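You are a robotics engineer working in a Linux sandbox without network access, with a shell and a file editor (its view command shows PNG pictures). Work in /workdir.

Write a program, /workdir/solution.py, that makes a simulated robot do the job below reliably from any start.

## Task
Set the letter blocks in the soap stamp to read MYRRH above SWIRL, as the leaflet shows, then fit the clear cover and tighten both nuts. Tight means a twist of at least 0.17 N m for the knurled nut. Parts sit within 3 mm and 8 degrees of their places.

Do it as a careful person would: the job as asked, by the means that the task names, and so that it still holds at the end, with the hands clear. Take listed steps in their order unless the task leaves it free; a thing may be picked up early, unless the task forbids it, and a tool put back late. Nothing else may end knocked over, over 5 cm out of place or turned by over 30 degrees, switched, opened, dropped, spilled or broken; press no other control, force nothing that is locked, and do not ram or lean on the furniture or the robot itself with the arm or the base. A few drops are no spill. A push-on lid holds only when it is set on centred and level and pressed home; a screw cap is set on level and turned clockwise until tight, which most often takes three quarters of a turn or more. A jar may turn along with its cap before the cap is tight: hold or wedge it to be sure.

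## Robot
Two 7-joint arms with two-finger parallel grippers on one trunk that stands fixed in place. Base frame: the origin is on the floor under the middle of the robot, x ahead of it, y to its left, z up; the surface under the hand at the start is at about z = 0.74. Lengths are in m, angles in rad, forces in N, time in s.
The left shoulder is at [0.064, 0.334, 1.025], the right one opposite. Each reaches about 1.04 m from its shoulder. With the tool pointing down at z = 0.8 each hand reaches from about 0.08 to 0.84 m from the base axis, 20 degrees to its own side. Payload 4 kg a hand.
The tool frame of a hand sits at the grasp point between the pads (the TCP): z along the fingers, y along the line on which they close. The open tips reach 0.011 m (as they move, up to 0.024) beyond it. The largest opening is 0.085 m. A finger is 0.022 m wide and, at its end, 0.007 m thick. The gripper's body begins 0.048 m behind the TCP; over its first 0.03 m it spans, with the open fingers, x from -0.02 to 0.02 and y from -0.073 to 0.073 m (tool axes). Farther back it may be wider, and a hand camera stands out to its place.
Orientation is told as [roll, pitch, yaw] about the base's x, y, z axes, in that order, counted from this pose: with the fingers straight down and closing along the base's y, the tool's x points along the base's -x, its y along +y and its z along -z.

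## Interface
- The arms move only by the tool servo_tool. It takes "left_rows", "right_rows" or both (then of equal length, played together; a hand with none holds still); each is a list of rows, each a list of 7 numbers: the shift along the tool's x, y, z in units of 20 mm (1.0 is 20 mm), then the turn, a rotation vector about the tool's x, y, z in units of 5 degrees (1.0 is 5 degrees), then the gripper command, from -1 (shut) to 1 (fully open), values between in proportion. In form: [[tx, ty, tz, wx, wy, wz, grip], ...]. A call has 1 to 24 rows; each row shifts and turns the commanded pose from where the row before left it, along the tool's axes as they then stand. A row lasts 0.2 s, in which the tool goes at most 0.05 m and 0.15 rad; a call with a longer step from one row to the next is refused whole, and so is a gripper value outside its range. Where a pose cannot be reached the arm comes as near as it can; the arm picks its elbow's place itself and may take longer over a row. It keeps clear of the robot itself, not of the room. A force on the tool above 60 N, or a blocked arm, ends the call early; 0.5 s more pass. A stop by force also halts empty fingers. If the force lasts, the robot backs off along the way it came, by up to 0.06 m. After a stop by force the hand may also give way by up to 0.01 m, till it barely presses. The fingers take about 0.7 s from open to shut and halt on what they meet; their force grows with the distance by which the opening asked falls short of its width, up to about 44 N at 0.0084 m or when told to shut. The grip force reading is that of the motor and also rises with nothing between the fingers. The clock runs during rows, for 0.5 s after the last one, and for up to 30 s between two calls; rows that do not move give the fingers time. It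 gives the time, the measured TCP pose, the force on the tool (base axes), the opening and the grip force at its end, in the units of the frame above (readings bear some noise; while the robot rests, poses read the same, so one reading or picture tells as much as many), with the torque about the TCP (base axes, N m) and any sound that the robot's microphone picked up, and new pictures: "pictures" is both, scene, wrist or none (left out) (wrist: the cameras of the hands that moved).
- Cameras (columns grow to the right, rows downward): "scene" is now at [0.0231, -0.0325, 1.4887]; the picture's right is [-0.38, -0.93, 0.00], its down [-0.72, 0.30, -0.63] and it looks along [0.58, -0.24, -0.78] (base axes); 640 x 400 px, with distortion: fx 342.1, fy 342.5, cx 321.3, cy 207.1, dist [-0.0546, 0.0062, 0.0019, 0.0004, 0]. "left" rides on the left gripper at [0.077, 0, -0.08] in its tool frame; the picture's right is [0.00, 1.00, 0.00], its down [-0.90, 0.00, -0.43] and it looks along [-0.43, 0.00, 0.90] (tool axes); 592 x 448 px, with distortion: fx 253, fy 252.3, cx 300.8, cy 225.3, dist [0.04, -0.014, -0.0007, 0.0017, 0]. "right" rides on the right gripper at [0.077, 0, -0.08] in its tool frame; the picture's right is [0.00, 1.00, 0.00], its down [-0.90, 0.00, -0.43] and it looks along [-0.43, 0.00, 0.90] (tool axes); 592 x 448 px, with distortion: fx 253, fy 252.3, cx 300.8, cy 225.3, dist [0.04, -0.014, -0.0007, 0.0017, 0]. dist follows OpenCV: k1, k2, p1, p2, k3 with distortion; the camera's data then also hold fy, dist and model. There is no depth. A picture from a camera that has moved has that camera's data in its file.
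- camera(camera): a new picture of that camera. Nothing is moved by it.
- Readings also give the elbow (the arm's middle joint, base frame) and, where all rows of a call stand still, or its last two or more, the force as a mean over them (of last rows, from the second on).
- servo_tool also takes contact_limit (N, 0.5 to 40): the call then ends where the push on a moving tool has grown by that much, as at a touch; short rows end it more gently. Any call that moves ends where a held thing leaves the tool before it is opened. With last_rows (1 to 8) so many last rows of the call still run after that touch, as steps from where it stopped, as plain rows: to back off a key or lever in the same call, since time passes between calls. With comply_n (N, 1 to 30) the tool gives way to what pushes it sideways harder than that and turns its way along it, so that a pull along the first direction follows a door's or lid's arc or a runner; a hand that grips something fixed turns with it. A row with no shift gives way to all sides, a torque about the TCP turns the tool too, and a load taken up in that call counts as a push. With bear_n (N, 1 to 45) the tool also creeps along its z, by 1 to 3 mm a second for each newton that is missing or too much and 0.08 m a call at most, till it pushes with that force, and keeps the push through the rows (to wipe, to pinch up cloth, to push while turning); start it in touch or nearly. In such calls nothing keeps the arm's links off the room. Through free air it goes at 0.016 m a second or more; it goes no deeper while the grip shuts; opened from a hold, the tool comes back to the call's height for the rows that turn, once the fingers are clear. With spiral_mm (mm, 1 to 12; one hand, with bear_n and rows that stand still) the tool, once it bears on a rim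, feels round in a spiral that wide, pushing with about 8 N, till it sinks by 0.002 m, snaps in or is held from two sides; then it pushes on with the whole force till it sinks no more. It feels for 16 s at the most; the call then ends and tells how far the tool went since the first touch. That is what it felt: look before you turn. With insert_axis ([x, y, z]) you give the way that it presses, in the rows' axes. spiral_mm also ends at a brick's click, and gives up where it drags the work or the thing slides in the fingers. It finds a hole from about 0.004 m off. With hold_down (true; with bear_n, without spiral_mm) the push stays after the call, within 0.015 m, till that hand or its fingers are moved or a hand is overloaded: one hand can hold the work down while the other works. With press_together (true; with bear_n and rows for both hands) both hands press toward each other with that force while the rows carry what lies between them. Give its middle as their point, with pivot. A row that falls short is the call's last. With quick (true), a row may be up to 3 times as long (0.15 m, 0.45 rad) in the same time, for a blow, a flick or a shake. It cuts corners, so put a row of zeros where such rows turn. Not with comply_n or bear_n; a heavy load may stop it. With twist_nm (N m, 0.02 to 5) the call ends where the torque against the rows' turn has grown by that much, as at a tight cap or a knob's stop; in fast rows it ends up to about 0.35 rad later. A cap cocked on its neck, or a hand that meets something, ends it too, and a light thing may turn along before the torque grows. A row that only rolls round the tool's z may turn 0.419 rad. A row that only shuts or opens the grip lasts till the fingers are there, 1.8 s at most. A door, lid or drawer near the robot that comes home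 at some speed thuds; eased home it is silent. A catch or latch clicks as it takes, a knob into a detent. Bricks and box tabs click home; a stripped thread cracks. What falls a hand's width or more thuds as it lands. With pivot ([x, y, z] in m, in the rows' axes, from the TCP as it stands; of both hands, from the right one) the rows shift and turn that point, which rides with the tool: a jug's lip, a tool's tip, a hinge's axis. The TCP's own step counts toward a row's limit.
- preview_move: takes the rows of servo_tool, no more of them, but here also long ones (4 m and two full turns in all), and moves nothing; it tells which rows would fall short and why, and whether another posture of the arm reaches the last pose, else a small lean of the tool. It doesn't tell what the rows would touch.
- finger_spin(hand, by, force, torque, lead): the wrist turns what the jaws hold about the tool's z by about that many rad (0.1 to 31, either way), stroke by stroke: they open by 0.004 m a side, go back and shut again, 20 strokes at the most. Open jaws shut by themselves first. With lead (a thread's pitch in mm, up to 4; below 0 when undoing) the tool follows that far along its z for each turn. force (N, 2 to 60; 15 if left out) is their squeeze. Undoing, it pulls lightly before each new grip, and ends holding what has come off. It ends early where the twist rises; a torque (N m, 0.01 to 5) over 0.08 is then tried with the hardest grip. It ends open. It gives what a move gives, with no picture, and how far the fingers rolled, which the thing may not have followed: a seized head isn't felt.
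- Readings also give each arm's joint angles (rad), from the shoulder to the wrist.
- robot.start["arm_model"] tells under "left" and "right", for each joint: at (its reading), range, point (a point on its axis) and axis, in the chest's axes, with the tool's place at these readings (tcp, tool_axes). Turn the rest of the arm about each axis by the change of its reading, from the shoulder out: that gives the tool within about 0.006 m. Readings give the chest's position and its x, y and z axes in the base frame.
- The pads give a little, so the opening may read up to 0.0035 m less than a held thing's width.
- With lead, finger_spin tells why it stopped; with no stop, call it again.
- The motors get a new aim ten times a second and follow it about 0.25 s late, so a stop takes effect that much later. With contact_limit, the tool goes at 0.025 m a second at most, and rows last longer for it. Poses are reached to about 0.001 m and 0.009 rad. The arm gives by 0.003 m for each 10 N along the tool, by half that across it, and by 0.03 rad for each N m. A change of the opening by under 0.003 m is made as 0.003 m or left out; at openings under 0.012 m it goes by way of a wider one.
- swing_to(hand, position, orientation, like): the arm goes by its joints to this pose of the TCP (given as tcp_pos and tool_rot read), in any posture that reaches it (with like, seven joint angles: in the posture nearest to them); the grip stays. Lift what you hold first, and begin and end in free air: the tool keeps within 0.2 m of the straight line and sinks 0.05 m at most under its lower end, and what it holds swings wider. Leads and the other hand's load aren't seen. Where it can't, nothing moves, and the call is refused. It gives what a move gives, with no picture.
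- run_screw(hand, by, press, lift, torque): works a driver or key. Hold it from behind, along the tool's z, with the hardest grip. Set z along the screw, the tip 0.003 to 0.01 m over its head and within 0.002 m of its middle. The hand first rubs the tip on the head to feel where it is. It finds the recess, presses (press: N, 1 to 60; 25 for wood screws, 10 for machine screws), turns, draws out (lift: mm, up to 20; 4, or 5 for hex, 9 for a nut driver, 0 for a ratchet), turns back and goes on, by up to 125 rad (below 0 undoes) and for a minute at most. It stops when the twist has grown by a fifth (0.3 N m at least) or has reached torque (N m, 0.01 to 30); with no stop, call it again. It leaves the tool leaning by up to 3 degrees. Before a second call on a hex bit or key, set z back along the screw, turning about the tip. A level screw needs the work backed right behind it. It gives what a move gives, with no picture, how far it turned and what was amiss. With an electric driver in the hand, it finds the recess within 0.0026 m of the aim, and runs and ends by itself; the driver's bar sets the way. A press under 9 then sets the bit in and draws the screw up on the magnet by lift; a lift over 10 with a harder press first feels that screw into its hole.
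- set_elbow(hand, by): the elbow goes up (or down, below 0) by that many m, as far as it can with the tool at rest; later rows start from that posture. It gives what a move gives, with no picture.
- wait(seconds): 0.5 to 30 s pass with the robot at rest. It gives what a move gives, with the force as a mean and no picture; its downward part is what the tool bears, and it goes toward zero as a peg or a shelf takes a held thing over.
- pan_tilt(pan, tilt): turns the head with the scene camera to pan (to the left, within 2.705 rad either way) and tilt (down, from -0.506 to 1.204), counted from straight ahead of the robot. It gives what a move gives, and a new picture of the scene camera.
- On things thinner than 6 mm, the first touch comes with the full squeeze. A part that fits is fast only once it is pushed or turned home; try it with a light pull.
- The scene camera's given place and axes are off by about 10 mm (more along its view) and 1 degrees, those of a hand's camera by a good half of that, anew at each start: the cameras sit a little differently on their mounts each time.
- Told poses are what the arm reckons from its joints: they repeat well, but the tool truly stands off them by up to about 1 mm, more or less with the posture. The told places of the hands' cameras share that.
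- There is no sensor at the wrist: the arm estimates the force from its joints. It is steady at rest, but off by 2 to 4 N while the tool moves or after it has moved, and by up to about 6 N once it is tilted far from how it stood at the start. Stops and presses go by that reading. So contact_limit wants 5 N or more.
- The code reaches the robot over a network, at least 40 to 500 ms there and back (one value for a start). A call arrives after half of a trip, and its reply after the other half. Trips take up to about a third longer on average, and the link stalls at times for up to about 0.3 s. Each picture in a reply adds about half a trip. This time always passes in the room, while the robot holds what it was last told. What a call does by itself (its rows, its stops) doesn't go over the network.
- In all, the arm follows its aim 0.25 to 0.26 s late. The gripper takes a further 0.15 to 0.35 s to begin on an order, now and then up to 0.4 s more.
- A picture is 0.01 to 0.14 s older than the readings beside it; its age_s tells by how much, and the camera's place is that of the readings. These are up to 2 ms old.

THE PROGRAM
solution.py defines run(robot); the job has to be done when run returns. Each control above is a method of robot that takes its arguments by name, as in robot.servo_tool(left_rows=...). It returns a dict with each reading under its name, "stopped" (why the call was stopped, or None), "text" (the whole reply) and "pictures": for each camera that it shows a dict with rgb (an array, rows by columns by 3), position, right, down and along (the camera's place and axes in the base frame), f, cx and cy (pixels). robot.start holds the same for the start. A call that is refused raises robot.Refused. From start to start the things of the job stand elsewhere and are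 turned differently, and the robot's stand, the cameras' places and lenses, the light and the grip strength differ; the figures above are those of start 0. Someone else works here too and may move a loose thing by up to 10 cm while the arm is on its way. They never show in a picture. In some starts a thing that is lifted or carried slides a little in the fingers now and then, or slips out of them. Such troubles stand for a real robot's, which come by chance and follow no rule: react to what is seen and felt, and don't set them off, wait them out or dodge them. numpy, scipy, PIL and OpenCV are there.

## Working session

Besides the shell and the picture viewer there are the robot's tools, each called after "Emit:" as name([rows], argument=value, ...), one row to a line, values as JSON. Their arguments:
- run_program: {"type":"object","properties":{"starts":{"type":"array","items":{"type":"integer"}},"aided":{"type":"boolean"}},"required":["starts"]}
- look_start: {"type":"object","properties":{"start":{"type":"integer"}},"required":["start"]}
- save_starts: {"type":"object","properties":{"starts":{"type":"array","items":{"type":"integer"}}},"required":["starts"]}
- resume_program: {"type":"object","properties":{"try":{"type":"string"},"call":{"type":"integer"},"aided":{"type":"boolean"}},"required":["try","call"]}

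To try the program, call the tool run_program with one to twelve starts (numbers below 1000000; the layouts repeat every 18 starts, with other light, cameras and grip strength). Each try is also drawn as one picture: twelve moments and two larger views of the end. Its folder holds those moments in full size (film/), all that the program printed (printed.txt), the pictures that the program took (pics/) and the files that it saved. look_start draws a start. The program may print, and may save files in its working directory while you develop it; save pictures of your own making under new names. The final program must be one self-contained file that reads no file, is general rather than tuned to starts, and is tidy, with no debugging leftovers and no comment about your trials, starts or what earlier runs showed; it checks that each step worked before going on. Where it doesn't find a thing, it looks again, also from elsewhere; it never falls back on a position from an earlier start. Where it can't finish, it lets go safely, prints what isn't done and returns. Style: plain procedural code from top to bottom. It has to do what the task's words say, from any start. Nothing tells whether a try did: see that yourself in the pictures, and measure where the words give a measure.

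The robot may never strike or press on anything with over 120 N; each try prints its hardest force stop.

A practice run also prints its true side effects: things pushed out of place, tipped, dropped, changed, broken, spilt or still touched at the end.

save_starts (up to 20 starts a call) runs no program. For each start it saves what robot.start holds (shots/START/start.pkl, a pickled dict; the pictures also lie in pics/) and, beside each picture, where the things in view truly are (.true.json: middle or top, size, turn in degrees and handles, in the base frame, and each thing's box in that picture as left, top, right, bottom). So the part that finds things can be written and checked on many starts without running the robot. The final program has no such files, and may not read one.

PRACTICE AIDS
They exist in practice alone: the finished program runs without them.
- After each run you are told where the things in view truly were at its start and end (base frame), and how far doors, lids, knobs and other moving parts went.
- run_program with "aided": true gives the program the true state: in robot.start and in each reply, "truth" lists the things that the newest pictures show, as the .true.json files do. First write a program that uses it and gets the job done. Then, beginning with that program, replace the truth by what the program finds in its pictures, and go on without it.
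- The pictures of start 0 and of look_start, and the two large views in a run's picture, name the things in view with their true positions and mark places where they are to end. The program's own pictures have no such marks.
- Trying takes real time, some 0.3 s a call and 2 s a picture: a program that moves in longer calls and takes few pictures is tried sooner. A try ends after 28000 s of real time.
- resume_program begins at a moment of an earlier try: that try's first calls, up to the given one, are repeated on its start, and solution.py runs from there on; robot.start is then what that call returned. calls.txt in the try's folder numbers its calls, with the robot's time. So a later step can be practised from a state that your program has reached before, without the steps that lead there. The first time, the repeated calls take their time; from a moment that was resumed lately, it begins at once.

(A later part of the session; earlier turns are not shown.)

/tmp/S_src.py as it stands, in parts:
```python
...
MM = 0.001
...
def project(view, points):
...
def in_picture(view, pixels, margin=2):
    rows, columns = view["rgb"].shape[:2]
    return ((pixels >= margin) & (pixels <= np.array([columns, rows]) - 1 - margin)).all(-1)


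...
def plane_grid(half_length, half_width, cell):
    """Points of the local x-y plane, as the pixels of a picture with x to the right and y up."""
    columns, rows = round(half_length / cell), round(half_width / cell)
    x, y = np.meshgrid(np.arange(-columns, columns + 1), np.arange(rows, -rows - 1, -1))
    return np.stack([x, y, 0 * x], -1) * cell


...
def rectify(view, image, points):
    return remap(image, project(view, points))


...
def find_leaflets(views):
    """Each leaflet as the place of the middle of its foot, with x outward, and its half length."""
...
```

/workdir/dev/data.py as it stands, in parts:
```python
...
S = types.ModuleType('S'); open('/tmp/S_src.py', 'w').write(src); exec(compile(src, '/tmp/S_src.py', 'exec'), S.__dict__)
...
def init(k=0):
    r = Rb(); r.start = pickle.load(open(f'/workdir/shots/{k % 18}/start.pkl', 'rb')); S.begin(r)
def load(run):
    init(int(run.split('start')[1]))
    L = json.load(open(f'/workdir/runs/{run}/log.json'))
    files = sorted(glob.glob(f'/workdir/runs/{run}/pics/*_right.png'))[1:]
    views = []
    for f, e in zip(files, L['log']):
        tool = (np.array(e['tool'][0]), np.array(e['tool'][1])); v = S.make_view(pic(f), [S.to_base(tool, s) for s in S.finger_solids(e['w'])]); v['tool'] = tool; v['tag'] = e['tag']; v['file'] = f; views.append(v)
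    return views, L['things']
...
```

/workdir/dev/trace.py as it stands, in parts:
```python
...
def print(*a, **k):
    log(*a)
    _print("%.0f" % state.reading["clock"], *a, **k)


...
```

```bash
cd /workdir/dev; cat > t64.py <<'E'
from data import *
init(0); MM=0.001
D=pickle.load(open('/tmp/leaf.pkl','rb'))
old=S.paper_rim
def rim(view):
    grid = S.plane_grid(0.12, 0.27, MM)[::3] + [0.82, view["position"][1], S.TABLE]
    before, near, far, after = (S.rectify(view, view["rgb"], grid + [shift * MM, 0, 0]) for shift in (-4, -1, 1, 4))
    step = (far - near).mean(2)
    plain = np.maximum(np.ptp(before, axis=2), np.ptp(after, axis=2)) < 0.17
    steepest = step >= cv2.dilate(step, np.ones((1, 9), np.uint8))
    before, after = before.mean(2), after.mean(2)
    return list(grid[steepest & plain & (before > 0.55) & (after > np.maximum(0.95, R * before)) & S.in_picture(view, S.project(view, grid), 6)])
for run,V in D.items():
    V=[{k:(x.astype(np.float32) if k=='rgb' else x) for k,x in v.items() if k!='materials'} for v in V]
    out=[]
    for f,R in ((old,0),(rim,1.1),(rim,1.15)):
        S.paper_rim=f
        out.append(' '.join('%.3f[%.2f,%.2f]'%(f[0][0],f[0][1]-h,f[0][1]+h) for f,h in sorted(S.find_leaflets(V),key=lambda f:f[0][0][1])).ljust(37))
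    print(run[-2:].ljust(3),'|'.join(out))
E
python3 t64.py
```

```text
18  0.776[-0.46,-0.04]                   |0.777[-0.46,-0.04] 0.774[0.12,0.23]  |0.777[-0.46,-0.04] 0.774[0.12,0.23]  
t0  0.776[-0.46,-0.04]                   |0.777[-0.46,-0.04] 0.775[0.12,0.23]  |0.777[-0.46,-0.04] 0.775[0.12,0.23]  
36  0.776[-0.46,-0.04]                   |0.776[-0.47,-0.03] 0.776[0.12,0.23]  |0.776[-0.46,-0.04] 0.776[0.12,0.23]  
19  0.829[-0.51,-0.07] 0.824[0.12,0.23]  |0.829[-0.51,-0.08] 0.825[0.12,0.23]  |0.829[-0.51,-0.08] 0.825[0.12,0.23]  
t1  0.830[-0.51,-0.07] 0.826[0.12,0.23]  |0.830[-0.51,-0.08] 0.826[0.12,0.23]  |0.830[-0.51,-0.08] 0.826[0.12,0.23]  
37  0.830[-0.50,-0.32]                   |0.830[-0.53,-0.08] 0.826[0.12,0.23]  |0.830[-0.52,-0.09] 0.826[0.12,0.23]  
20  0.769[-0.58,-0.14] 0.773[0.01,0.23]  |0.769[-0.58,-0.14] 0.774[0.01,0.23]  |0.769[-0.58,-0.14] 0.774[0.01,0.23]  
t2  0.768[-0.58,-0.14] 0.774[0.01,0.23]  |0.768[-0.58,-0.14] 0.775[0.01,0.23]  |0.768[-0.58,-0.14] 0.775[0.01,0.23]  
38  0.769[-0.58,-0.14]                   |0.768[-0.67,-0.14] 0.777[0.01,0.23]  |0.768[-0.67,-0.14] 0.777[0.01,0.23]  
t3  0.766[-0.55,-0.11] 0.775[0.06,0.23]  |0.766[-0.57,-0.11] 0.776[0.07,0.23]  |0.766[-0.55,-0.11] 0.776[0.07,0.23]  
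21  0.767[-0.55,-0.10] 0.775[0.07,0.23]  |0.766[-0.55,-0.11] 0.775[0.07,0.23]  |0.766[-0.55,-0.11] 0.775[0.07,0.23]  
39  0.766[-0.55,-0.10] 0.775[0.06,0.23]  |0.766[-0.55,-0.11] 0.775[0.07,0.23]  |0.766[-0.55,-0.11] 0.775[0.07,0.23]  
t4  0.753[-0.63,-0.21] 0.774[0.01,0.23]  |0.752[-0.64,-0.21] 0.775[0.01,0.23]  |0.752[-0.64,-0.21] 0.775[0.01,0.23]  
22  0.753[-0.64,-0.21] 0.777[0.01,0.23]  |0.753[-0.64,-0.21] 0.777[0.01,0.23]  |0.753[-0.64,-0.21] 0.777[0.01,0.23]  
40  0.753[-0.63,-0.21] 0.774[0.01,0.23]  |0.753[-0.64,-0.21] 0.774[0.01,0.23]  |0.753[-0.64,-0.21] 0.774[0.01,0.23]  
23  0.817[-0.56,-0.12] 0.823[0.02,0.22]  |0.816[-0.56,-0.12] 0.823[0.02,0.22]  |0.816[-0.56,-0.12] 0.823[0.02,0.22]  
t5  0.816[-0.57,-0.13] 0.827[0.01,0.23]  |0.816[-0.57,-0.13] 0.827[0.01,0.23]  |0.816[-0.57,-0.13] 0.827[0.01,0.23]  
41  0.816[-0.57,-0.13] 0.826[0.01,0.23]  |0.816[-0.56,-0.13] 0.826[0.01,0.23]  |0.816[-0.56,-0.13] 0.826[0.01,0.23]  
t6  0.771[-0.43,0.00]                    |0.751[-0.59,-0.52] 0.772[-0.43,-0.00] 0.779[0.17,0.24]|0.771[-0.43,-0.00] 0.779[0.17,0.24]  
24  0.773[-0.43,-0.00]                   |0.752[-0.60,-0.52] 0.774[-0.42,-0.00] 0.778[0.17,0.23]|0.774[-0.42,-0.00] 0.778[0.17,0.23]  
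t7  0.787[-0.66,-0.24] 0.775[0.01,0.23]  |0.789[-0.66,-0.23] 0.776[0.02,0.23]  |0.789[-0.66,-0.24] 0.776[0.02,0.23]  
25  0.789[-0.66,-0.24] 0.781[0.02,0.23]  |0.790[-0.66,-0.24] 0.777[0.01,0.23]  |0.790[-0.66,-0.24] 0.777[0.01,0.23]  
t8  0.822[-0.49,-0.05]                   |0.822[-0.49,-0.05] 0.827[0.17,0.23]  |0.822[-0.49,-0.05] 0.827[0.17,0.23]  
26  0.822[-0.49,-0.05]                   |0.822[-0.49,-0.05] 0.825[0.17,0.23]  |0.822[-0.49,-0.05] 0.825[0.17,0.23]  
27  0.759[-0.44,-0.01]                   |0.752[-0.52,-0.01] 0.776[0.17,0.23]  |0.752[-0.52,-0.01] 0.776[0.17,0.23]  
t9  0.757[-0.44,-0.05]                   |0.759[-0.43,-0.01] 0.776[0.17,0.22]  |0.759[-0.43,-0.01] 0.776[0.17,0.22]  
28  0.885[-0.48,-0.06] 0.879[0.17,0.21]  |0.885[-0.48,-0.06] 0.880[0.17,0.20]  |0.885[-0.48,-0.06] 0.880[0.17,0.20]  
11  0.831[-0.50,-0.07] 0.829[0.11,0.23]  |0.831[-0.50,-0.07] 0.830[0.12,0.23]  |0.831[-0.50,-0.07] 0.830[0.12,0.23]  
29  0.829[-0.50,-0.06] 0.828[0.12,0.23]  |0.830[-0.50,-0.06] 0.828[0.12,0.23]  |0.830[-0.50,-0.06] 0.828[0.12,0.23]  
12  0.775[-0.55,-0.08]                   |0.772[-0.55,0.02] 0.775[0.17,0.24]   |0.773[-0.55,-0.04] 0.775[0.17,0.24]  
30  0.776[-0.55,-0.10]                   |0.777[-0.55,-0.10] 0.777[0.17,0.23]  |0.777[-0.55,-0.10] 0.777[0.17,0.23]  
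13  0.768[-0.50,-0.06]                   |0.768[-0.50,-0.06] 0.774[0.17,0.23]  |0.768[-0.50,-0.06] 0.774[0.17,0.23]  
31  0.768[-0.50,-0.05]                   |0.766[-0.50,0.02] 0.775[0.17,0.23]   |0.767[-0.50,-0.06] 0.775[0.17,0.23]  
14  0.828[-0.56,-0.12] 0.826[0.07,0.23]  |0.829[-0.55,-0.11] 0.826[0.07,0.23]  |0.829[-0.55,-0.11] 0.826[0.07,0.23]  
32  0.830[-0.56,-0.12] 0.837[0.06,0.23]  |0.830[-0.56,-0.12] 0.836[0.06,0.23]  |0.830[-0.56,-0.12] 0.836[0.06,0.23]  
15  0.764[-0.53,-0.08] 0.774[0.06,0.23]  |0.763[-0.59,-0.09] 0.774[0.07,0.23]  |0.764[-0.53,-0.09] 0.774[0.07,0.23]  
33  0.765[-0.53,-0.09] 0.775[0.06,0.23]  |0.765[-0.53,-0.09] 0.775[0.07,0.23]  |0.765[-0.53,-0.09] 0.775[0.07,0.23]  
16  0.813[-0.40,0.02]                    |0.700[-0.54,-0.49] 0.812[-0.41,0.02] 0.825[0.17,0.23]|0.812[-0.41,0.02] 0.826[0.17,0.23]   
34  0.815[-0.41,0.02]                    |0.700[-0.55,-0.49] 0.811[-0.41,0.01] 0.823[0.16,0.23]|0.811[-0.41,0.01] 0.823[0.16,0.23]   
17  0.783[-0.58,-0.14]                   |0.784[-0.58,-0.14] 0.778[0.12,0.23]  |0.784[-0.58,-0.14] 0.778[0.12,0.23]  
35  0.783[-0.58,-0.14]                   |0.784[-0.58,-0.14] 0.756[-0.05,0.01] 0.774[0.12,0.23]|0.784[-0.58,-0.14] 0.775[0.12,0.23]  
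```

```bash
cd /workdir && wc -l src/*.py && cat src/p1.py src/p2.py
```

```text
  361 src/p1.py
  264 src/p2.py
  186 src/p3.py
  252 src/p4.py
  181 src/p5.py
  507 src/p6.py
  280 src/p7.py
 2031 total
"""Sets the soap stamp to MYRRH above SWIRL, fits the clear cover and tightens both nuts.

The right hand does the work and looks with its own camera; the left hand steadies the stamp.
Lengths are in metres and angles in radians, unless a name or comment says millimetres.
A place is a pair (origin, rotation matrix) in the base frame.
"""
import functools
import itertools
import math
from collections import Counter
from types import SimpleNamespace

import cv2
import numpy as np
from scipy.ndimage import gaussian_filter1d, grey_erosion, map_coordinates
from scipy.optimize import least_squares
from scipy.spatial.transform import Rotation

MM = 0.001
UP = np.array([0.0, 0.0, 1.0])
TEXT = "MYRRHSWIRL"
TABLE, RACK_TOP, SPARE_TOP, SAFE_HEIGHT = 0.74, 0.756, 0.774, 0.81

# The stamp body: origin in the middle of its top face, x along the lines of text.
BODY_LENGTH, BODY_WIDTH, BODY_HEIGHT = 144 * MM, 70 * MM, 18 * MM
SOCKET_LENGTH, SOCKET_WIDTH = 12.4 * MM, 14.4 * MM
SOCKETS = np.array([[(i % 5 - 2) * 16.5, 18 if i < 5 else -18, 0] for i in range(10)]) * MM
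STUDS = np.array([[-58, 0, 0], [58, 0, 0]]) * MM
COLLAR_HEIGHT, STUD_HEIGHT = 16 * MM, 37 * MM
COVER_SEAT, NUT_START, NUT_SEAT = 23 * MM, 46.5 * MM, 41 * MM

# A letter block: origin in the middle of its lettered top, x along the line of text.
HEAD_LENGTH, HEAD_WIDTH, HEAD_HEIGHT, BLOCK_HEIGHT = 15 * MM, 18 * MM, 16 * MM, 28.5 * MM
SHANK_LENGTH, SHANK_WIDTH, SHANK_END = 11 * MM, 13 * MM, 27 * MM

# The letters on the blocks, spares included, each as one stroke of a pen (millimetres).
STROKES = {
    "A": [(-3.0, -2.4), (0.1, 5.0), (3.2, -2.4), (2.1, -0.3), (-2.1, -0.3)],
    "E": [(2.8, 4.6), (-2.2, 4.6), (-2.2, 1.3), (2.4, 1.3), (-2.2, 1.3), (-2.2, -2.2), (3.0, -2.2)],
    "H": [(-2.7, 4.6), (-2.7, -2.3), (-2.7, 1.3), (2.7, 1.3), (2.7, 4.6), (2.7, -2.3)],
    "I": [(0.0, 4.5), (0.0, -2.3)],
    "L": [(-2.0, 4.5), (-2.0, -2.3), (2.5, -2.3)],
    "M": [(-3.5, -2.4), (-3.2, 4.8), (0.0, -2.1), (3.2, 4.8), (3.5, -2.4)],
    "N": [(-2.7, -2.3), (-2.7, 4.7), (2.7, -2.5), (2.7, 4.6)],
    "O": [(-1.4, 4.5), (1.4, 4.5), (3.2, 2.8), (3.2, -0.6), (1.3, -2.4), (-1.3, -2.4), (-3.2, -0.6),
          (-3.2, 2.8), (-1.4, 4.5)],
    "R": [(-2.6, -2.4), (-2.6, 4.5), (1.2, 4.5), (2.7, 3.6), (2.9, 2.1), (1.3, 0.7), (-2.6, 0.7),
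          (0.5, 0.7), (2.9, -2.5)],
    "S": [(2.3, 4.0), (1.0, 4.7), (-1.3, 4.7), (-2.7, 3.6), (-2.2, 2.0), (2.3, 0.7), (2.7, -1.0),
          (1.3, -2.3), (-1.4, -2.3), (-2.9, -1.2)],
    "T": [(-2.7, 4.5), (2.7, 4.5), (0.0, 4.5), (0.0, -2.4)],
    "U": [(-2.7, 4.5), (-2.7, -1.1), (-1.2, -2.3), (1.2, -2.3), (2.7, -1.1), (2.7, 4.5)],
    "W": [(-4.7, 4.7), (-2.5, -2.6), (0.0, 4.8), (2.5, -2.6), (4.7, 4.7)],
    "Y": [(-2.7, 4.7), (0.0, 0.5), (0.0, -2.3), (0.0, 0.5), (2.7, 4.7)]}
BAR_OFFSET = 6.7 * MM

# The cover: origin in the middle of the plate's top face, x along its length.
COVER_LENGTH, COVER_WIDTH, COVER_THICKNESS = 144 * MM, 66 * MM, 6 * MM
HANDLE_LENGTH, HANDLE_WIDTH, HANDLE_HEIGHT = 38 * MM, 12 * MM, 24 * MM

# A nut: origin in the middle of its top face.
NUT_RADIUS, BOSS_RADIUS, BORE_RADIUS = 12.3 * MM, 7.5 * MM, 3 * MM
NUT_HEIGHT, KNURL_HEIGHT = 16 * MM, 11 * MM
NUT_PITCH, NUT_TORQUE = 1 * MM, 0.17

# The ways in which a fallen part can rest: how far its top leans toward x, and its turn about its own axis (degrees).
RESTS = {"block": {"face": (90, 90), "side": (90, 0), "top": (180, 0)},
         "nut": {"cone": (46, 0), "rim": (90, 0), "top": (180, 0)},
         "cover": {}}
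MATERIAL = {"block": "cream", "spare": "cream", "nut": "dim", "cover": "wood"}

LEAFLET_LEAN = math.radians(30)

FINGERS_DOWN = np.diag([-1.0, 1.0, -1.0])
CAMERA_MOUNT = [0.077, 0, -0.08]
FULL_OPENING, SPIN_SWEEP = 0.085, 2.5
UPPER_ARM, FOREARM, WRIST_TO_TCP = 0.4208, 0.3143, 0.3095

state = SimpleNamespace()


class Mishap(Exception):
    """A step went wrong and has to be begun again."""


class GiveUp(Exception):
    """The job cannot be finished."""


# ---------------------------------------------------------------- geometry

def about_z(angle):
    return Rotation.from_rotvec(angle * UP).as_matrix()


def about_y(angle):
    return Rotation.from_rotvec([0, angle, 0]).as_matrix()


def turns_round(count):
    return np.arange(count) * 2 * math.pi / count


def wrap(angle):
    return (angle + math.pi) % (2 * math.pi) - math.pi


def heading(vector):
    return math.atan2(vector[1], vector[0])


def flat_distance(a, b):
    return math.hypot(a[0] - b[0], a[1] - b[1])


def turn_between(first, second):
    return Rotation.from_matrix(second @ first.T).as_rotvec()


def to_base(place, points):
    return place[0] + np.asarray(points) @ place[1].T


def to_local(place, points):
    return (np.asarray(points) - place[0]) @ place[1]


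def within(outer, inner):
    """A place given in the axes of the place outer, as a place in the base frame."""
    return to_base(outer, inner[0]), outer[1] @ inner[1]


def inverse(place):
    return -place[0] @ place[1], place[1].T


def apart(first, second):
    """The distance and the angle between two places."""
    return np.linalg.norm(first[0] - second[0]), np.linalg.norm(turn_between(first[1], second[1]))


def level_place(x, y, z, yaw):
    return np.array([x, y, z]), about_z(yaw)


def raised(place, height):
    return place[0] + height * UP, place[1]


def drawn_back(tool, distance):
    return tool[0] - distance * tool[1][:, 2], tool[1]


def tool_frame(yaw, lean=0.0):
    """Fingers down with the camera behind them as seen along yaw; a lean above 0 lifts the camera."""
    return about_z(yaw) @ about_y(lean) @ FINGERS_DOWN


def yaw_and_lean(rotation):
    """The inverse of tool_frame."""
    return heading(rotation[:, 1]) - math.pi / 2, math.atan2(rotation[2, 0], -rotation[2, 2])


def box(xs, ys, zs):
    return np.array(list(itertools.product(xs, ys, zs)), float)


def drum(radius, zs, sides=24):
    return np.array([[radius * math.cos(a), radius * math.sin(a), z] for a in turns_round(sides) for z in zs])


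# ---------------------------------------------------------------- the arms

def height_error(hand="right"):
    """By how much the hand's position reads too high. This is known only for the right hand."""
    return UP * (state.errors[6] if hand == "right" else 0.0)


def tool_place(hand="right"):
    rotation = Rotation.from_euler("xyz", state.reading[hand + "_tool_rot"]).as_matrix()
    return state.reading[hand + "_tcp_pos"] - height_error(hand), rotation @ FINGERS_DOWN


def joints(hand):
    return np.array(state.reading[hand + "_joint angles"])


def opening(hand="right"):
    return state.reading[hand + "_width"]


def tip_reach(width):
    """How far the finger tips stand beyond the TCP at this opening."""
    return 0.0105 + math.sqrt(0.0571 ** 2 - (0.0376 - (FULL_OPENING - width) / 2) ** 2) - 0.0433


def shoulder(hand):
    return state.chest + state.arms[hand]["point"][1]


def forward_kinematics(hand, angles):
    """The tool's place, and a point on and the axis of each joint."""
    arm = state.arms[hand]
    turns = Rotation.from_rotvec(arm["axis"] * (angles - arm["at"])[:, None]).as_matrix()
    rotation, shift, points, axes = np.eye(3), state.chest, [], []
    for turn, point, axis in zip(turns, arm["point"], arm["axis"]):
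        points.append(shift + rotation @ point)
        axes.append(rotation @ axis)
        shift = shift + rotation @ (point - turn @ point)
        rotation = rotation @ turn
    place = shift + rotation @ arm["tcp"], rotation @ arm["tool_axes"].T
    return place, np.array(points), np.array(axes)


def error_and_jacobian(hand, angles, place):
    """The shift and turn that would take the tool to this place, and how each joint shifts and turns the tool."""
    reached, points, axes = forward_kinematics(hand, angles)
    return (np.r_[place[0] - reached[0], turn_between(reached[1], place[1])],
            np.vstack([np.cross(axes, reached[0] - points).T, axes.T]))


def inverse_kinematics(hand, place, swivel):
    """Elbow-up joint angles for the tool's place with joint 3 at swivel, or None."""
    wrist = place[0] - WRIST_TO_TCP * place[1][:, 2] - shoulder(hand)
    reach = np.linalg.norm(wrist)
    if not 0.24 < reach < UPPER_ARM + FOREARM - 0.008:
        return None
    bend = math.acos((reach ** 2 - UPPER_ARM ** 2 - FOREARM ** 2) / (2 * UPPER_ARM * FOREARM))
    tilt = math.acos(wrist[2] / reach) - math.atan2(FOREARM * math.sin(bend),
                                                    UPPER_ARM + FOREARM * math.cos(bend))
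    azimuth = heading(wrist) if hand == "right" else -heading(wrist)
    angles = np.array([azimuth, tilt, 0, bend, 0, max(0.3, math.pi - tilt - bend), 0])
    reached, _, axes = forward_kinematics(hand, angles)
    angles[6] = turn_between(reached[1], place[1]) @ axes[6]
    for _ in range(40):
        error, jacobian = error_and_jacobian(hand, angles, place)
        error, jacobian = np.r_[error, swivel - angles[2]], np.vstack([jacobian, np.eye(7)[2]])
        if np.abs(error).max() < 1e-4:
            return wrap(angles)
        step = np.linalg.solve(jacobian.T @ jacobian + 1e-6 * np.eye(7), jacobian.T @ error)
        angles = angles + step * min(1.0, 0.4 / np.abs(step).max())
    return None


def posture_ok(hand, angles, elbow_room=0.39):
    """Within the joints' ranges, with the wrist off the trunk and the elbow not out toward the shelves at the side."""
    if angles is None:
        return False
    limits = state.arms[hand]["range"]
    margin = np.array([0.1, 0.1, 0.1, 0.06, 0.15, 0.1, 0.15])
    if (angles < limits[:, 0] + margin).any() or (angles > limits[:, 1] - margin).any():
        return False
    elbow, wrist = forward_kinematics(hand, angles)[1][[3, 5]]
    return (abs(elbow[1]) < elbow_room + 1.5 * max(0.0, elbow[0] - 0.3) and abs(angles[5]) > 0.15
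            and flat_distance(wrist, state.chest) > 0.29)


def good_stretch(angles, way):
    """How many places of a way the right arm passes in a good posture, if rows take it there from these angles."""
    for count, place in enumerate(way):
        for _ in range(2):
            error, jacobian = error_and_jacobian("right", angles, place)
            angles = angles + np.linalg.lstsq(jacobian, error, rcond=None)[0]
        if not posture_ok("right", angles, 0.41):
            return count
    return len(way)


def wrist_stays_bent(place):
    """Whether the right wrist is far from straight at this place. Near to that, rows swing the elbow far out."""
    angles = inverse_kinematics("right", place, 0.0)
    return angles is not None and math.cos(angles[4]) * math.sin(angles[5]) > 0.15


def find_posture(hand, places):
    """Joint angles for the first of these places from which the others can be reached too."""
    for swivel in (0.3, 0.6, 0.0, 0.9, -0.3, 1.2):
        first = inverse_kinematics(hand, places[0], swivel)
        if not posture_ok(hand, first):
            continue
        others = (inverse_kinematics(hand, place, swivel) for place in places[1:])
        if all(posture_ok(hand, q) and np.abs(q - first).max() < 1.0 for q in others):
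            return first
    return None


def take_reading(reply):
    """Keeps the readings, and notices when the load has left the fingers."""
    state.reading = {**state.reading, **reply}
    if state.load and (opening() < state.load.width - 7 * MM or "left the" in (reply["stopped"] or "")):
        state.lost_at, state.load, state.aim["right"] = tool_place()[0], None, tool_place()
        raise Mishap("the part slipped out of the fingers")
    return reply


def servo(hand, rows, **options):
    rows = [[float(value) for value in row] for row in rows]
    return take_reading(state.robot.servo_tool(**{hand + "_rows": rows}, **options))


def still_row(hand):
    return [0, 0, 0, 0, 0, 0, state.grip[hand]]


def set_opening(width, hand="right"):
    state.grip[hand] = min(1.0, 2 * width / FULL_OPENING - 1)
    servo(hand, [still_row(hand)])


def rows_between(first, second, step):
    """The equal shifts and turns, each in the tool's own axes, that lead from one place to another."""
    shift = to_local(first, second[0])
    turn = Rotation.from_matrix(first[1].T @ second[1]).as_rotvec()
    count = max(1, math.ceil(np.linalg.norm(shift) / step), math.ceil(np.linalg.norm(turn) / 0.13))
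    turned = Rotation.from_rotvec(np.outer(np.arange(count) / count, turn)).as_matrix()
    return [[*(shift @ axes / count / 0.02), *(np.degrees(turn / count) / 5)] for axes in turned]


def glide(*places, hand="right", step=0.015, **options):
    """Moves the tool on straight lines through these places. True if it was not stopped."""
    rows = [row + [state.grip[hand]] for first, second in zip([state.aim[hand], *places], places)
            for row in rows_between(first, second, step)]
    for first in range(0, len(rows), 24):
        if servo(hand, rows[first:first + 24], **options)["stopped"]:
            state.aim[hand] = tool_place(hand)
            return False
    state.aim[hand] = places[-1]
    return True


def swing(hand, place, angles):
    """Goes by the joints to this place and posture. True if the tool got there."""
    orientation = Rotation.from_matrix(place[1] @ FINGERS_DOWN).as_euler("xyz")
    try:
        reply = state.robot.swing_to(hand=hand, position=(place[0] + height_error(hand)).tolist(),
                                     orientation=orientation.tolist(), like=angles.tolist())
    except state.robot.Refused as refusal:
        log("swing refused:", refusal)
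        return False
    take_reading(reply)
    arrived = np.linalg.norm(tool_place(hand)[0] - place[0]) < 0.004 and not reply["stopped"]
    state.aim[hand] = place if arrived else tool_place(hand)
    return arrived


def begin(robot):
    start = robot.start
    state.robot, state.reading = robot, dict(start)
    state.chest = np.array(start["chest position"])
    state.arms = {hand: {key: np.array(value, float) for key, value in arm.items()}
                  for hand, arm in start["arm_model"].items()}
    # The errors: the camera's shift and turn on its mount, and by how much the arm's heights read too high.
    state.errors, state.camera_offset, state.calibrated = np.zeros(7), np.zeros(3), False
    state.aim = {hand: tool_place(hand) for hand in ("left", "right")}
    state.grip = {"left": 1.0, "right": 1.0}
    state.leaflets, state.things = [], []
    state.wood, state.racks = np.zeros((2, *MAP.shape[:2]), np.uint8)
    state.body, state.filled, state.covered, state.nutted = None, [], False, []
    state.load, state.lost_at, state.misses, state.looks_left = None, None, 0, 160


# ---------------------------------------------------------------- pictures

def aim_view(view, errors):
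    """The view with the camera where it truly is, given these errors of its told place."""
    position, axes = view["told"]
    turn = Rotation.from_rotvec(errors[3:6]).as_matrix()
    return {**view, "position": position + state.camera_offset + axes @ errors[:3] - errors[6] * UP,
            "axes": axes @ turn}


def make_view(picture, blinds):
    """A picture with its camera and the solids that block its sight; the bare table is 1 in each colour."""
    told_axes = np.stack([picture["right"], picture["down"], picture["along"]], 1)
    view = aim_view({"rgb": picture["rgb"].astype(np.float32), "blinds": blinds,
                     "told": (np.array(picture["position"]), Rotation.from_matrix(told_axes).as_matrix()),
                     "focal": np.array([picture["f"], picture["fy"]]),
                     "centre": np.array([picture["cx"], picture["cy"]]),
                     "dist": np.array(picture["dist"], float)}, state.errors)
    pixels = project(view, plane_grid(0.24, 0.42, 0.004) + [0.55, -0.3, TABLE]).reshape(-1, 2)
    pixels = pixels[in_picture(view, pixels)].astype(int)
    colours = view["rgb"][pixels[:, 1], pixels[:, 0]] if len(pixels) > 200 else view["rgb"].reshape(-1, 3)
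    light = colours.mean(1)
    grey = (np.ptp(colours, axis=1) < 0.25 * light) & (light > 0.5 * np.percentile(light, 80))
    view["rgb"] /= np.median(colours[grey] if grey.any() else colours, axis=0).clip(1)
    return view


def look():
    """A view from the right hand, along with where the tool's reading puts the camera's mount."""
    picture = state.robot.camera(camera="right")["pictures"]["right"]
    blinds = [to_base(tool_place(), solid) for solid in finger_solids(opening())]
    if flat_distance(tool_place("left")[0], tool_place()[0]) < 0.2:
        blinds += [to_base(tool_place("left"), solid) for solid in finger_solids(opening("left"))]
    if state.load:
        solids = [to_base(tool_place(), solid) for solid in state.load.solids]
        blinds += solids[:1] if state.load.thing.kind == "cover" else solids
    return {**make_view(picture, blinds), "mount": to_base(tool_place(), CAMERA_MOUNT) + height_error()}


def project(view, points):
    local = (np.asarray(points) - view["position"]) @ view["axes"]
    depth = np.maximum(local[..., 2], 0.005)
    x, y = local[..., 0] / depth, local[..., 1] / depth
    k1, k2, p1, p2, k3 = view["dist"]
    r2 = np.minimum(x * x + y * y, 3.0)
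    radial = 1 + r2 * (k1 + r2 * (k2 + r2 * k3))
    bent = np.stack([x * radial + 2 * p1 * x * y + p2 * (r2 + 2 * x * x),
                     y * radial + 2 * p2 * x * y + p1 * (r2 + 2 * y * y)], -1)
    return bent * view["focal"] + view["centre"]


def on_level(view, pixel, z):
    """Where the ray through this pixel meets the level z."""
    bent = (np.asarray(pixel, float) - view["centre"]) / view["focal"]
    straight = cv2.undistortPoints(bent.reshape(1, 1, 2), np.eye(3), view["dist"]).ravel()
    ray = view["axes"] @ np.r_[straight, 1.0]
    return view["position"] + ray * (z - view["position"][2]) / min(ray[2], -0.05)


def in_picture(view, pixels, margin=2):
    rows, columns = view["rgb"].shape[:2]
    return ((pixels >= margin) & (pixels <= np.array([columns, rows]) - 1 - margin)).all(-1)


def sample(image, pixels):
    return map_coordinates(image, [pixels[..., 1], pixels[..., 0]], order=1, mode="nearest")


def plane_grid(half_length, half_width, cell):
    """Points of the local x-y plane, as the pixels of a picture with x to the right and y up."""
    columns, rows = round(half_length / cell), round(half_width / cell)
    x, y = np.meshgrid(np.arange(-columns, columns + 1), np.arange(rows, -rows - 1, -1))
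    return np.stack([x, y, 0 * x], -1) * cell


def remap(image, pixels):
    return cv2.remap(image, pixels.astype(np.float32), None, cv2.INTER_LINEAR)


def rectify(view, image, points):
    return remap(image, project(view, points))


def smooth(image, sigma):
    return cv2.GaussianBlur(image.astype(np.float32), (0, 0), sigma)


def closed(image, size):
    """The image with its dark gaps, up to this many pixels wide, filled in."""
    return cv2.morphologyEx(image, cv2.MORPH_CLOSE, np.ones((size, size), np.uint8))


def tealness(view):
    red, green, blue = cv2.split(view["rgb"])
    return smooth((green + blue) / 2 - red, 0.7)


def materials(view):
    """For each material, how much each pixel looks like it, from 0 to 1."""
    if "materials" not in view:
        red, green, blue = cv2.split(smooth(view["rgb"], 0.8))
        light = (red + green + blue) / 3
        warm, ruddy = (red - blue) / (light + 0.1), (red - green) / (light + 0.1)
        grey = ramp(-np.abs(warm), -0.09, -0.05) * ramp(light, 0.45, 0.6) + 1e-3
        relative = light * smooth(grey, 18) / smooth(grey * light, 18).clip(1e-4)
        around = closed(np.minimum(light, 1.1), 61) + 1e-3
        wood = ramp(ruddy, 0.12, 0.3) * ramp(warm, 0.2, 0.4)
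        sallow = ramp(warm - 1.2 * ruddy, 0.03, 0.09) * ramp(warm, 0.07, 0.15) * ramp(light, 0.2, 0.3)
        bright = ramp(relative, 1.12, 1.28) * ramp(warm, -0.16, -0.11)
        neutral = ramp(-np.maximum(np.abs(warm), np.abs(ruddy)), -0.2, -0.12)
        view["materials"] = {
            "teal": ramp(-warm, 0.15, 0.35) * ramp(light, 0.1, 0.2),
            "wood": wood,
            "cream": closed(np.maximum(sallow, bright) * ramp(-ruddy, -0.16, -0.1), 9),
            "dark": ramp(-light / around, -0.7, -0.6) * neutral,
            "dim": ramp(-light / around, -0.84, -0.76) * neutral,
            "darkness": -np.log(view["rgb"].mean(2) + 0.15),
            "paper": ramp(-warm, -0.2, -0.14) * np.maximum(ramp(light, 1.0, 1.2) * ramp(warm, 0.0, 0.03),
                                                           ramp(light, 1.25, 1.35))}
    return view["materials"]


def ramp(values, low, high):
    return ((values - low) / (high - low)).clip(0, 1)


def finger_solids(width):
    """Convex pieces, in the tool frame, that enclose the fingers."""
    tip, inner = tip_reach(width), width / 2
    pad = box((-0.0115, 0.0115), (inner, inner + 0.009), (tip - 0.038, tip))
    link = np.vstack([box((-0.016, 0.016), (inner, inner + 0.024), (tip - 0.05, tip - 0.033)),
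                      box((-0.02, 0.02), (0.003, 0.075), (-0.06,))])
    return [pad, link, pad * [1, -1, 1], link * [1, -1, 1]]


def solids_mask(view, solids, grow=0):
    """The pixels that these convex solids cover."""
    mask = np.zeros(view["rgb"].shape[:2], np.uint8)
    for solid in solids:
        corners = np.round(project(view, solid).clip(-3000, 3000) * 8).astype(np.int32)
        cv2.fillConvexPoly(mask, cv2.convexHull(corners), 1, shift=3)
    return cv2.dilate(mask, np.ones((2 * grow + 1,) * 2, np.uint8))


def hidden_mask(view, solids=()):
    """The pixels behind the fingers, their load or these solids."""
    return solids_mask(view, view["blinds"], 4) | solids_mask(view, solids, 2)


# ---------------------------------------------------------------- fitting outlines to edges

def polygon_marks(corners, spacing, gap=0.0):
    """Points along a closed polygon, gap away from its corners, and its direction at each."""
    points, directions = [], []
    for first, second in zip(corners, np.roll(corners, -1, axis=0)):
        length = np.linalg.norm(second - first)
        count = max(1, round((length - 2 * gap) / spacing))
        along = gap + (np.arange(count) + 0.5) / count * (length - 2 * gap)
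        points.append(first + along[:, None] * (second - first) / length)
        directions.append(np.tile((second - first) / length, (count, 1)))
    return np.vstack(points), np.vstack(directions)


def rectangle(length, width):
    return np.array([[1, 1, 0], [-1, 1, 0], [-1, -1, 0], [1, -1, 0]]) * [length / 2, width / 2, 0]


def join_marks(marks):
    return tuple(np.vstack(part) for part in zip(*marks))


def find_edges(view, image, place, marks, reach, hidden, least_step):
    """For each visible mark, the steepest rise toward its left within reach pixels.

    Gives the marks that have one, its pixel and the normal there, and how many were visible.
    """
    points, directions = marks
    pixels = project(view, to_base(place, points))
    tangents = project(view, to_base(place, points + 1e-4 * directions)) - pixels
    normals = tangents[:, ::-1] * [1, -1] / np.linalg.norm(tangents, axis=1, keepdims=True).clip(1e-9)
    visible = in_picture(view, pixels, reach + 2) & (sample(hidden, pixels) == 0)
    offsets = np.arange(-reach - 0.75, reach + 0.76, 0.25)
    profiles = sample(image, pixels[:, None] + offsets[:, None] * normals[:, None])
    slopes = profiles[:, 6:] - profiles[:, :-6]
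    best = slopes.argmax(1)
    found = visible & (best > 0) & (best < slopes.shape[1] - 1) & (slopes.max(1) > least_step)
    near = np.abs(np.arange(slopes.shape[1]) - best[:, None]) <= 4
    weights = (slopes - 0.7 * slopes.max(1, keepdims=True)).clip(0) * near + 1e-12
    shifts = weights @ offsets[3:-3] / weights.sum(1)
    seen = pixels + shifts[:, None] * normals
    return (points[found], seen[found], normals[found]), int(visible.sum())


def edge_errors(view, place, edges):
    points, seen, normals = edges
    return ((project(view, to_base(place, points)) - seen) * normals).sum(1)


def solve(errors, guess, scale=0.4):
    return least_squares(errors, guess, loss="soft_l1", f_scale=scale, x_scale="jac", max_nfev=30).x


# ---------------------------------------------------------------- the stamp body

def block_solids(place):
    head = box((-HEAD_LENGTH / 2, HEAD_LENGTH / 2), (-HEAD_WIDTH / 2, HEAD_WIDTH / 2), (0, -HEAD_HEIGHT))
    shank = box((-SHANK_LENGTH / 2, SHANK_LENGTH / 2), (-SHANK_WIDTH / 2, SHANK_WIDTH / 2),
                (-HEAD_HEIGHT, -SHANK_END))
    return [to_base(place, head), to_base(place, shank)]


def seat_place(body, slot):
    return to_base(body, SOCKETS[slot] + HEAD_HEIGHT * UP), body[1]


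def cover_place(body):
    return raised(body, COVER_SEAT)


def nut_place(body, end, height=NUT_SEAT):
    return to_base(body, STUDS[end] + height * UP), body[1]


def body_marks():
    socket = rectangle(SOCKET_LENGTH, SOCKET_WIDTH)[::-1]
    marks = [polygon_marks(socket + SOCKETS[slot], 2.5 * MM, 1.5 * MM)
             for slot in range(len(TEXT)) if slot not in state.filled]
    return join_marks(marks + [polygon_marks(rectangle(BODY_LENGTH, BODY_WIDTH), 3 * MM, 3 * MM)])


def body_slab(body, depth):
    return to_base(body, box((-BODY_LENGTH / 2, BODY_LENGTH / 2), (-BODY_WIDTH / 2, BODY_WIDTH / 2), (0, -depth)))


def stud_solids(body):
    parts = drum(7.5 * MM, (0, COLLAR_HEIGHT), 12), drum(3 * MM, (COLLAR_HEIGHT, STUD_HEIGHT), 8)
    return [to_base(body, stud + part) for stud in STUDS for part in parts]


def body_solids(body):
    """What stands up from the body's top face and cannot be seen through."""
    solids = [block_solids(seat_place(body, slot))[0] for slot in state.filled] + stud_solids(body)
    if state.covered:
        solids.append(cover_solids(cover_place(body))[0])
    return solids + [nut_solids(nut_place(body, end))[0] for end in state.nutted]


def fit_body(view, guess):
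    """Refines the body's place on its edges. Gives the place, the share that fits, and the edges."""
    teal, marks = tealness(view), body_marks()
    values = np.r_[guess[0], heading(guess[1][:, 0])]
    height_weight = 1e5 if state.calibrated else 1.0
    for reach in (5, 3, 2, 1.5):
        body = level_place(*values)
        hidden = hidden_mask(view, body_solids(body))
        edges, visible = find_edges(view, teal, body, marks, reach, hidden, 0.02)
        if len(edges[0]) < 30:
            return guess, 0.0, edges
        values = solve(lambda v: np.r_[edge_errors(view, level_place(*v), edges),
                                       height_weight * (v[2] - guess[0][2])], values)
    body = level_place(*values)
    return body, (np.abs(edge_errors(view, body, edges)) < 0.8).sum() / visible, edges
```

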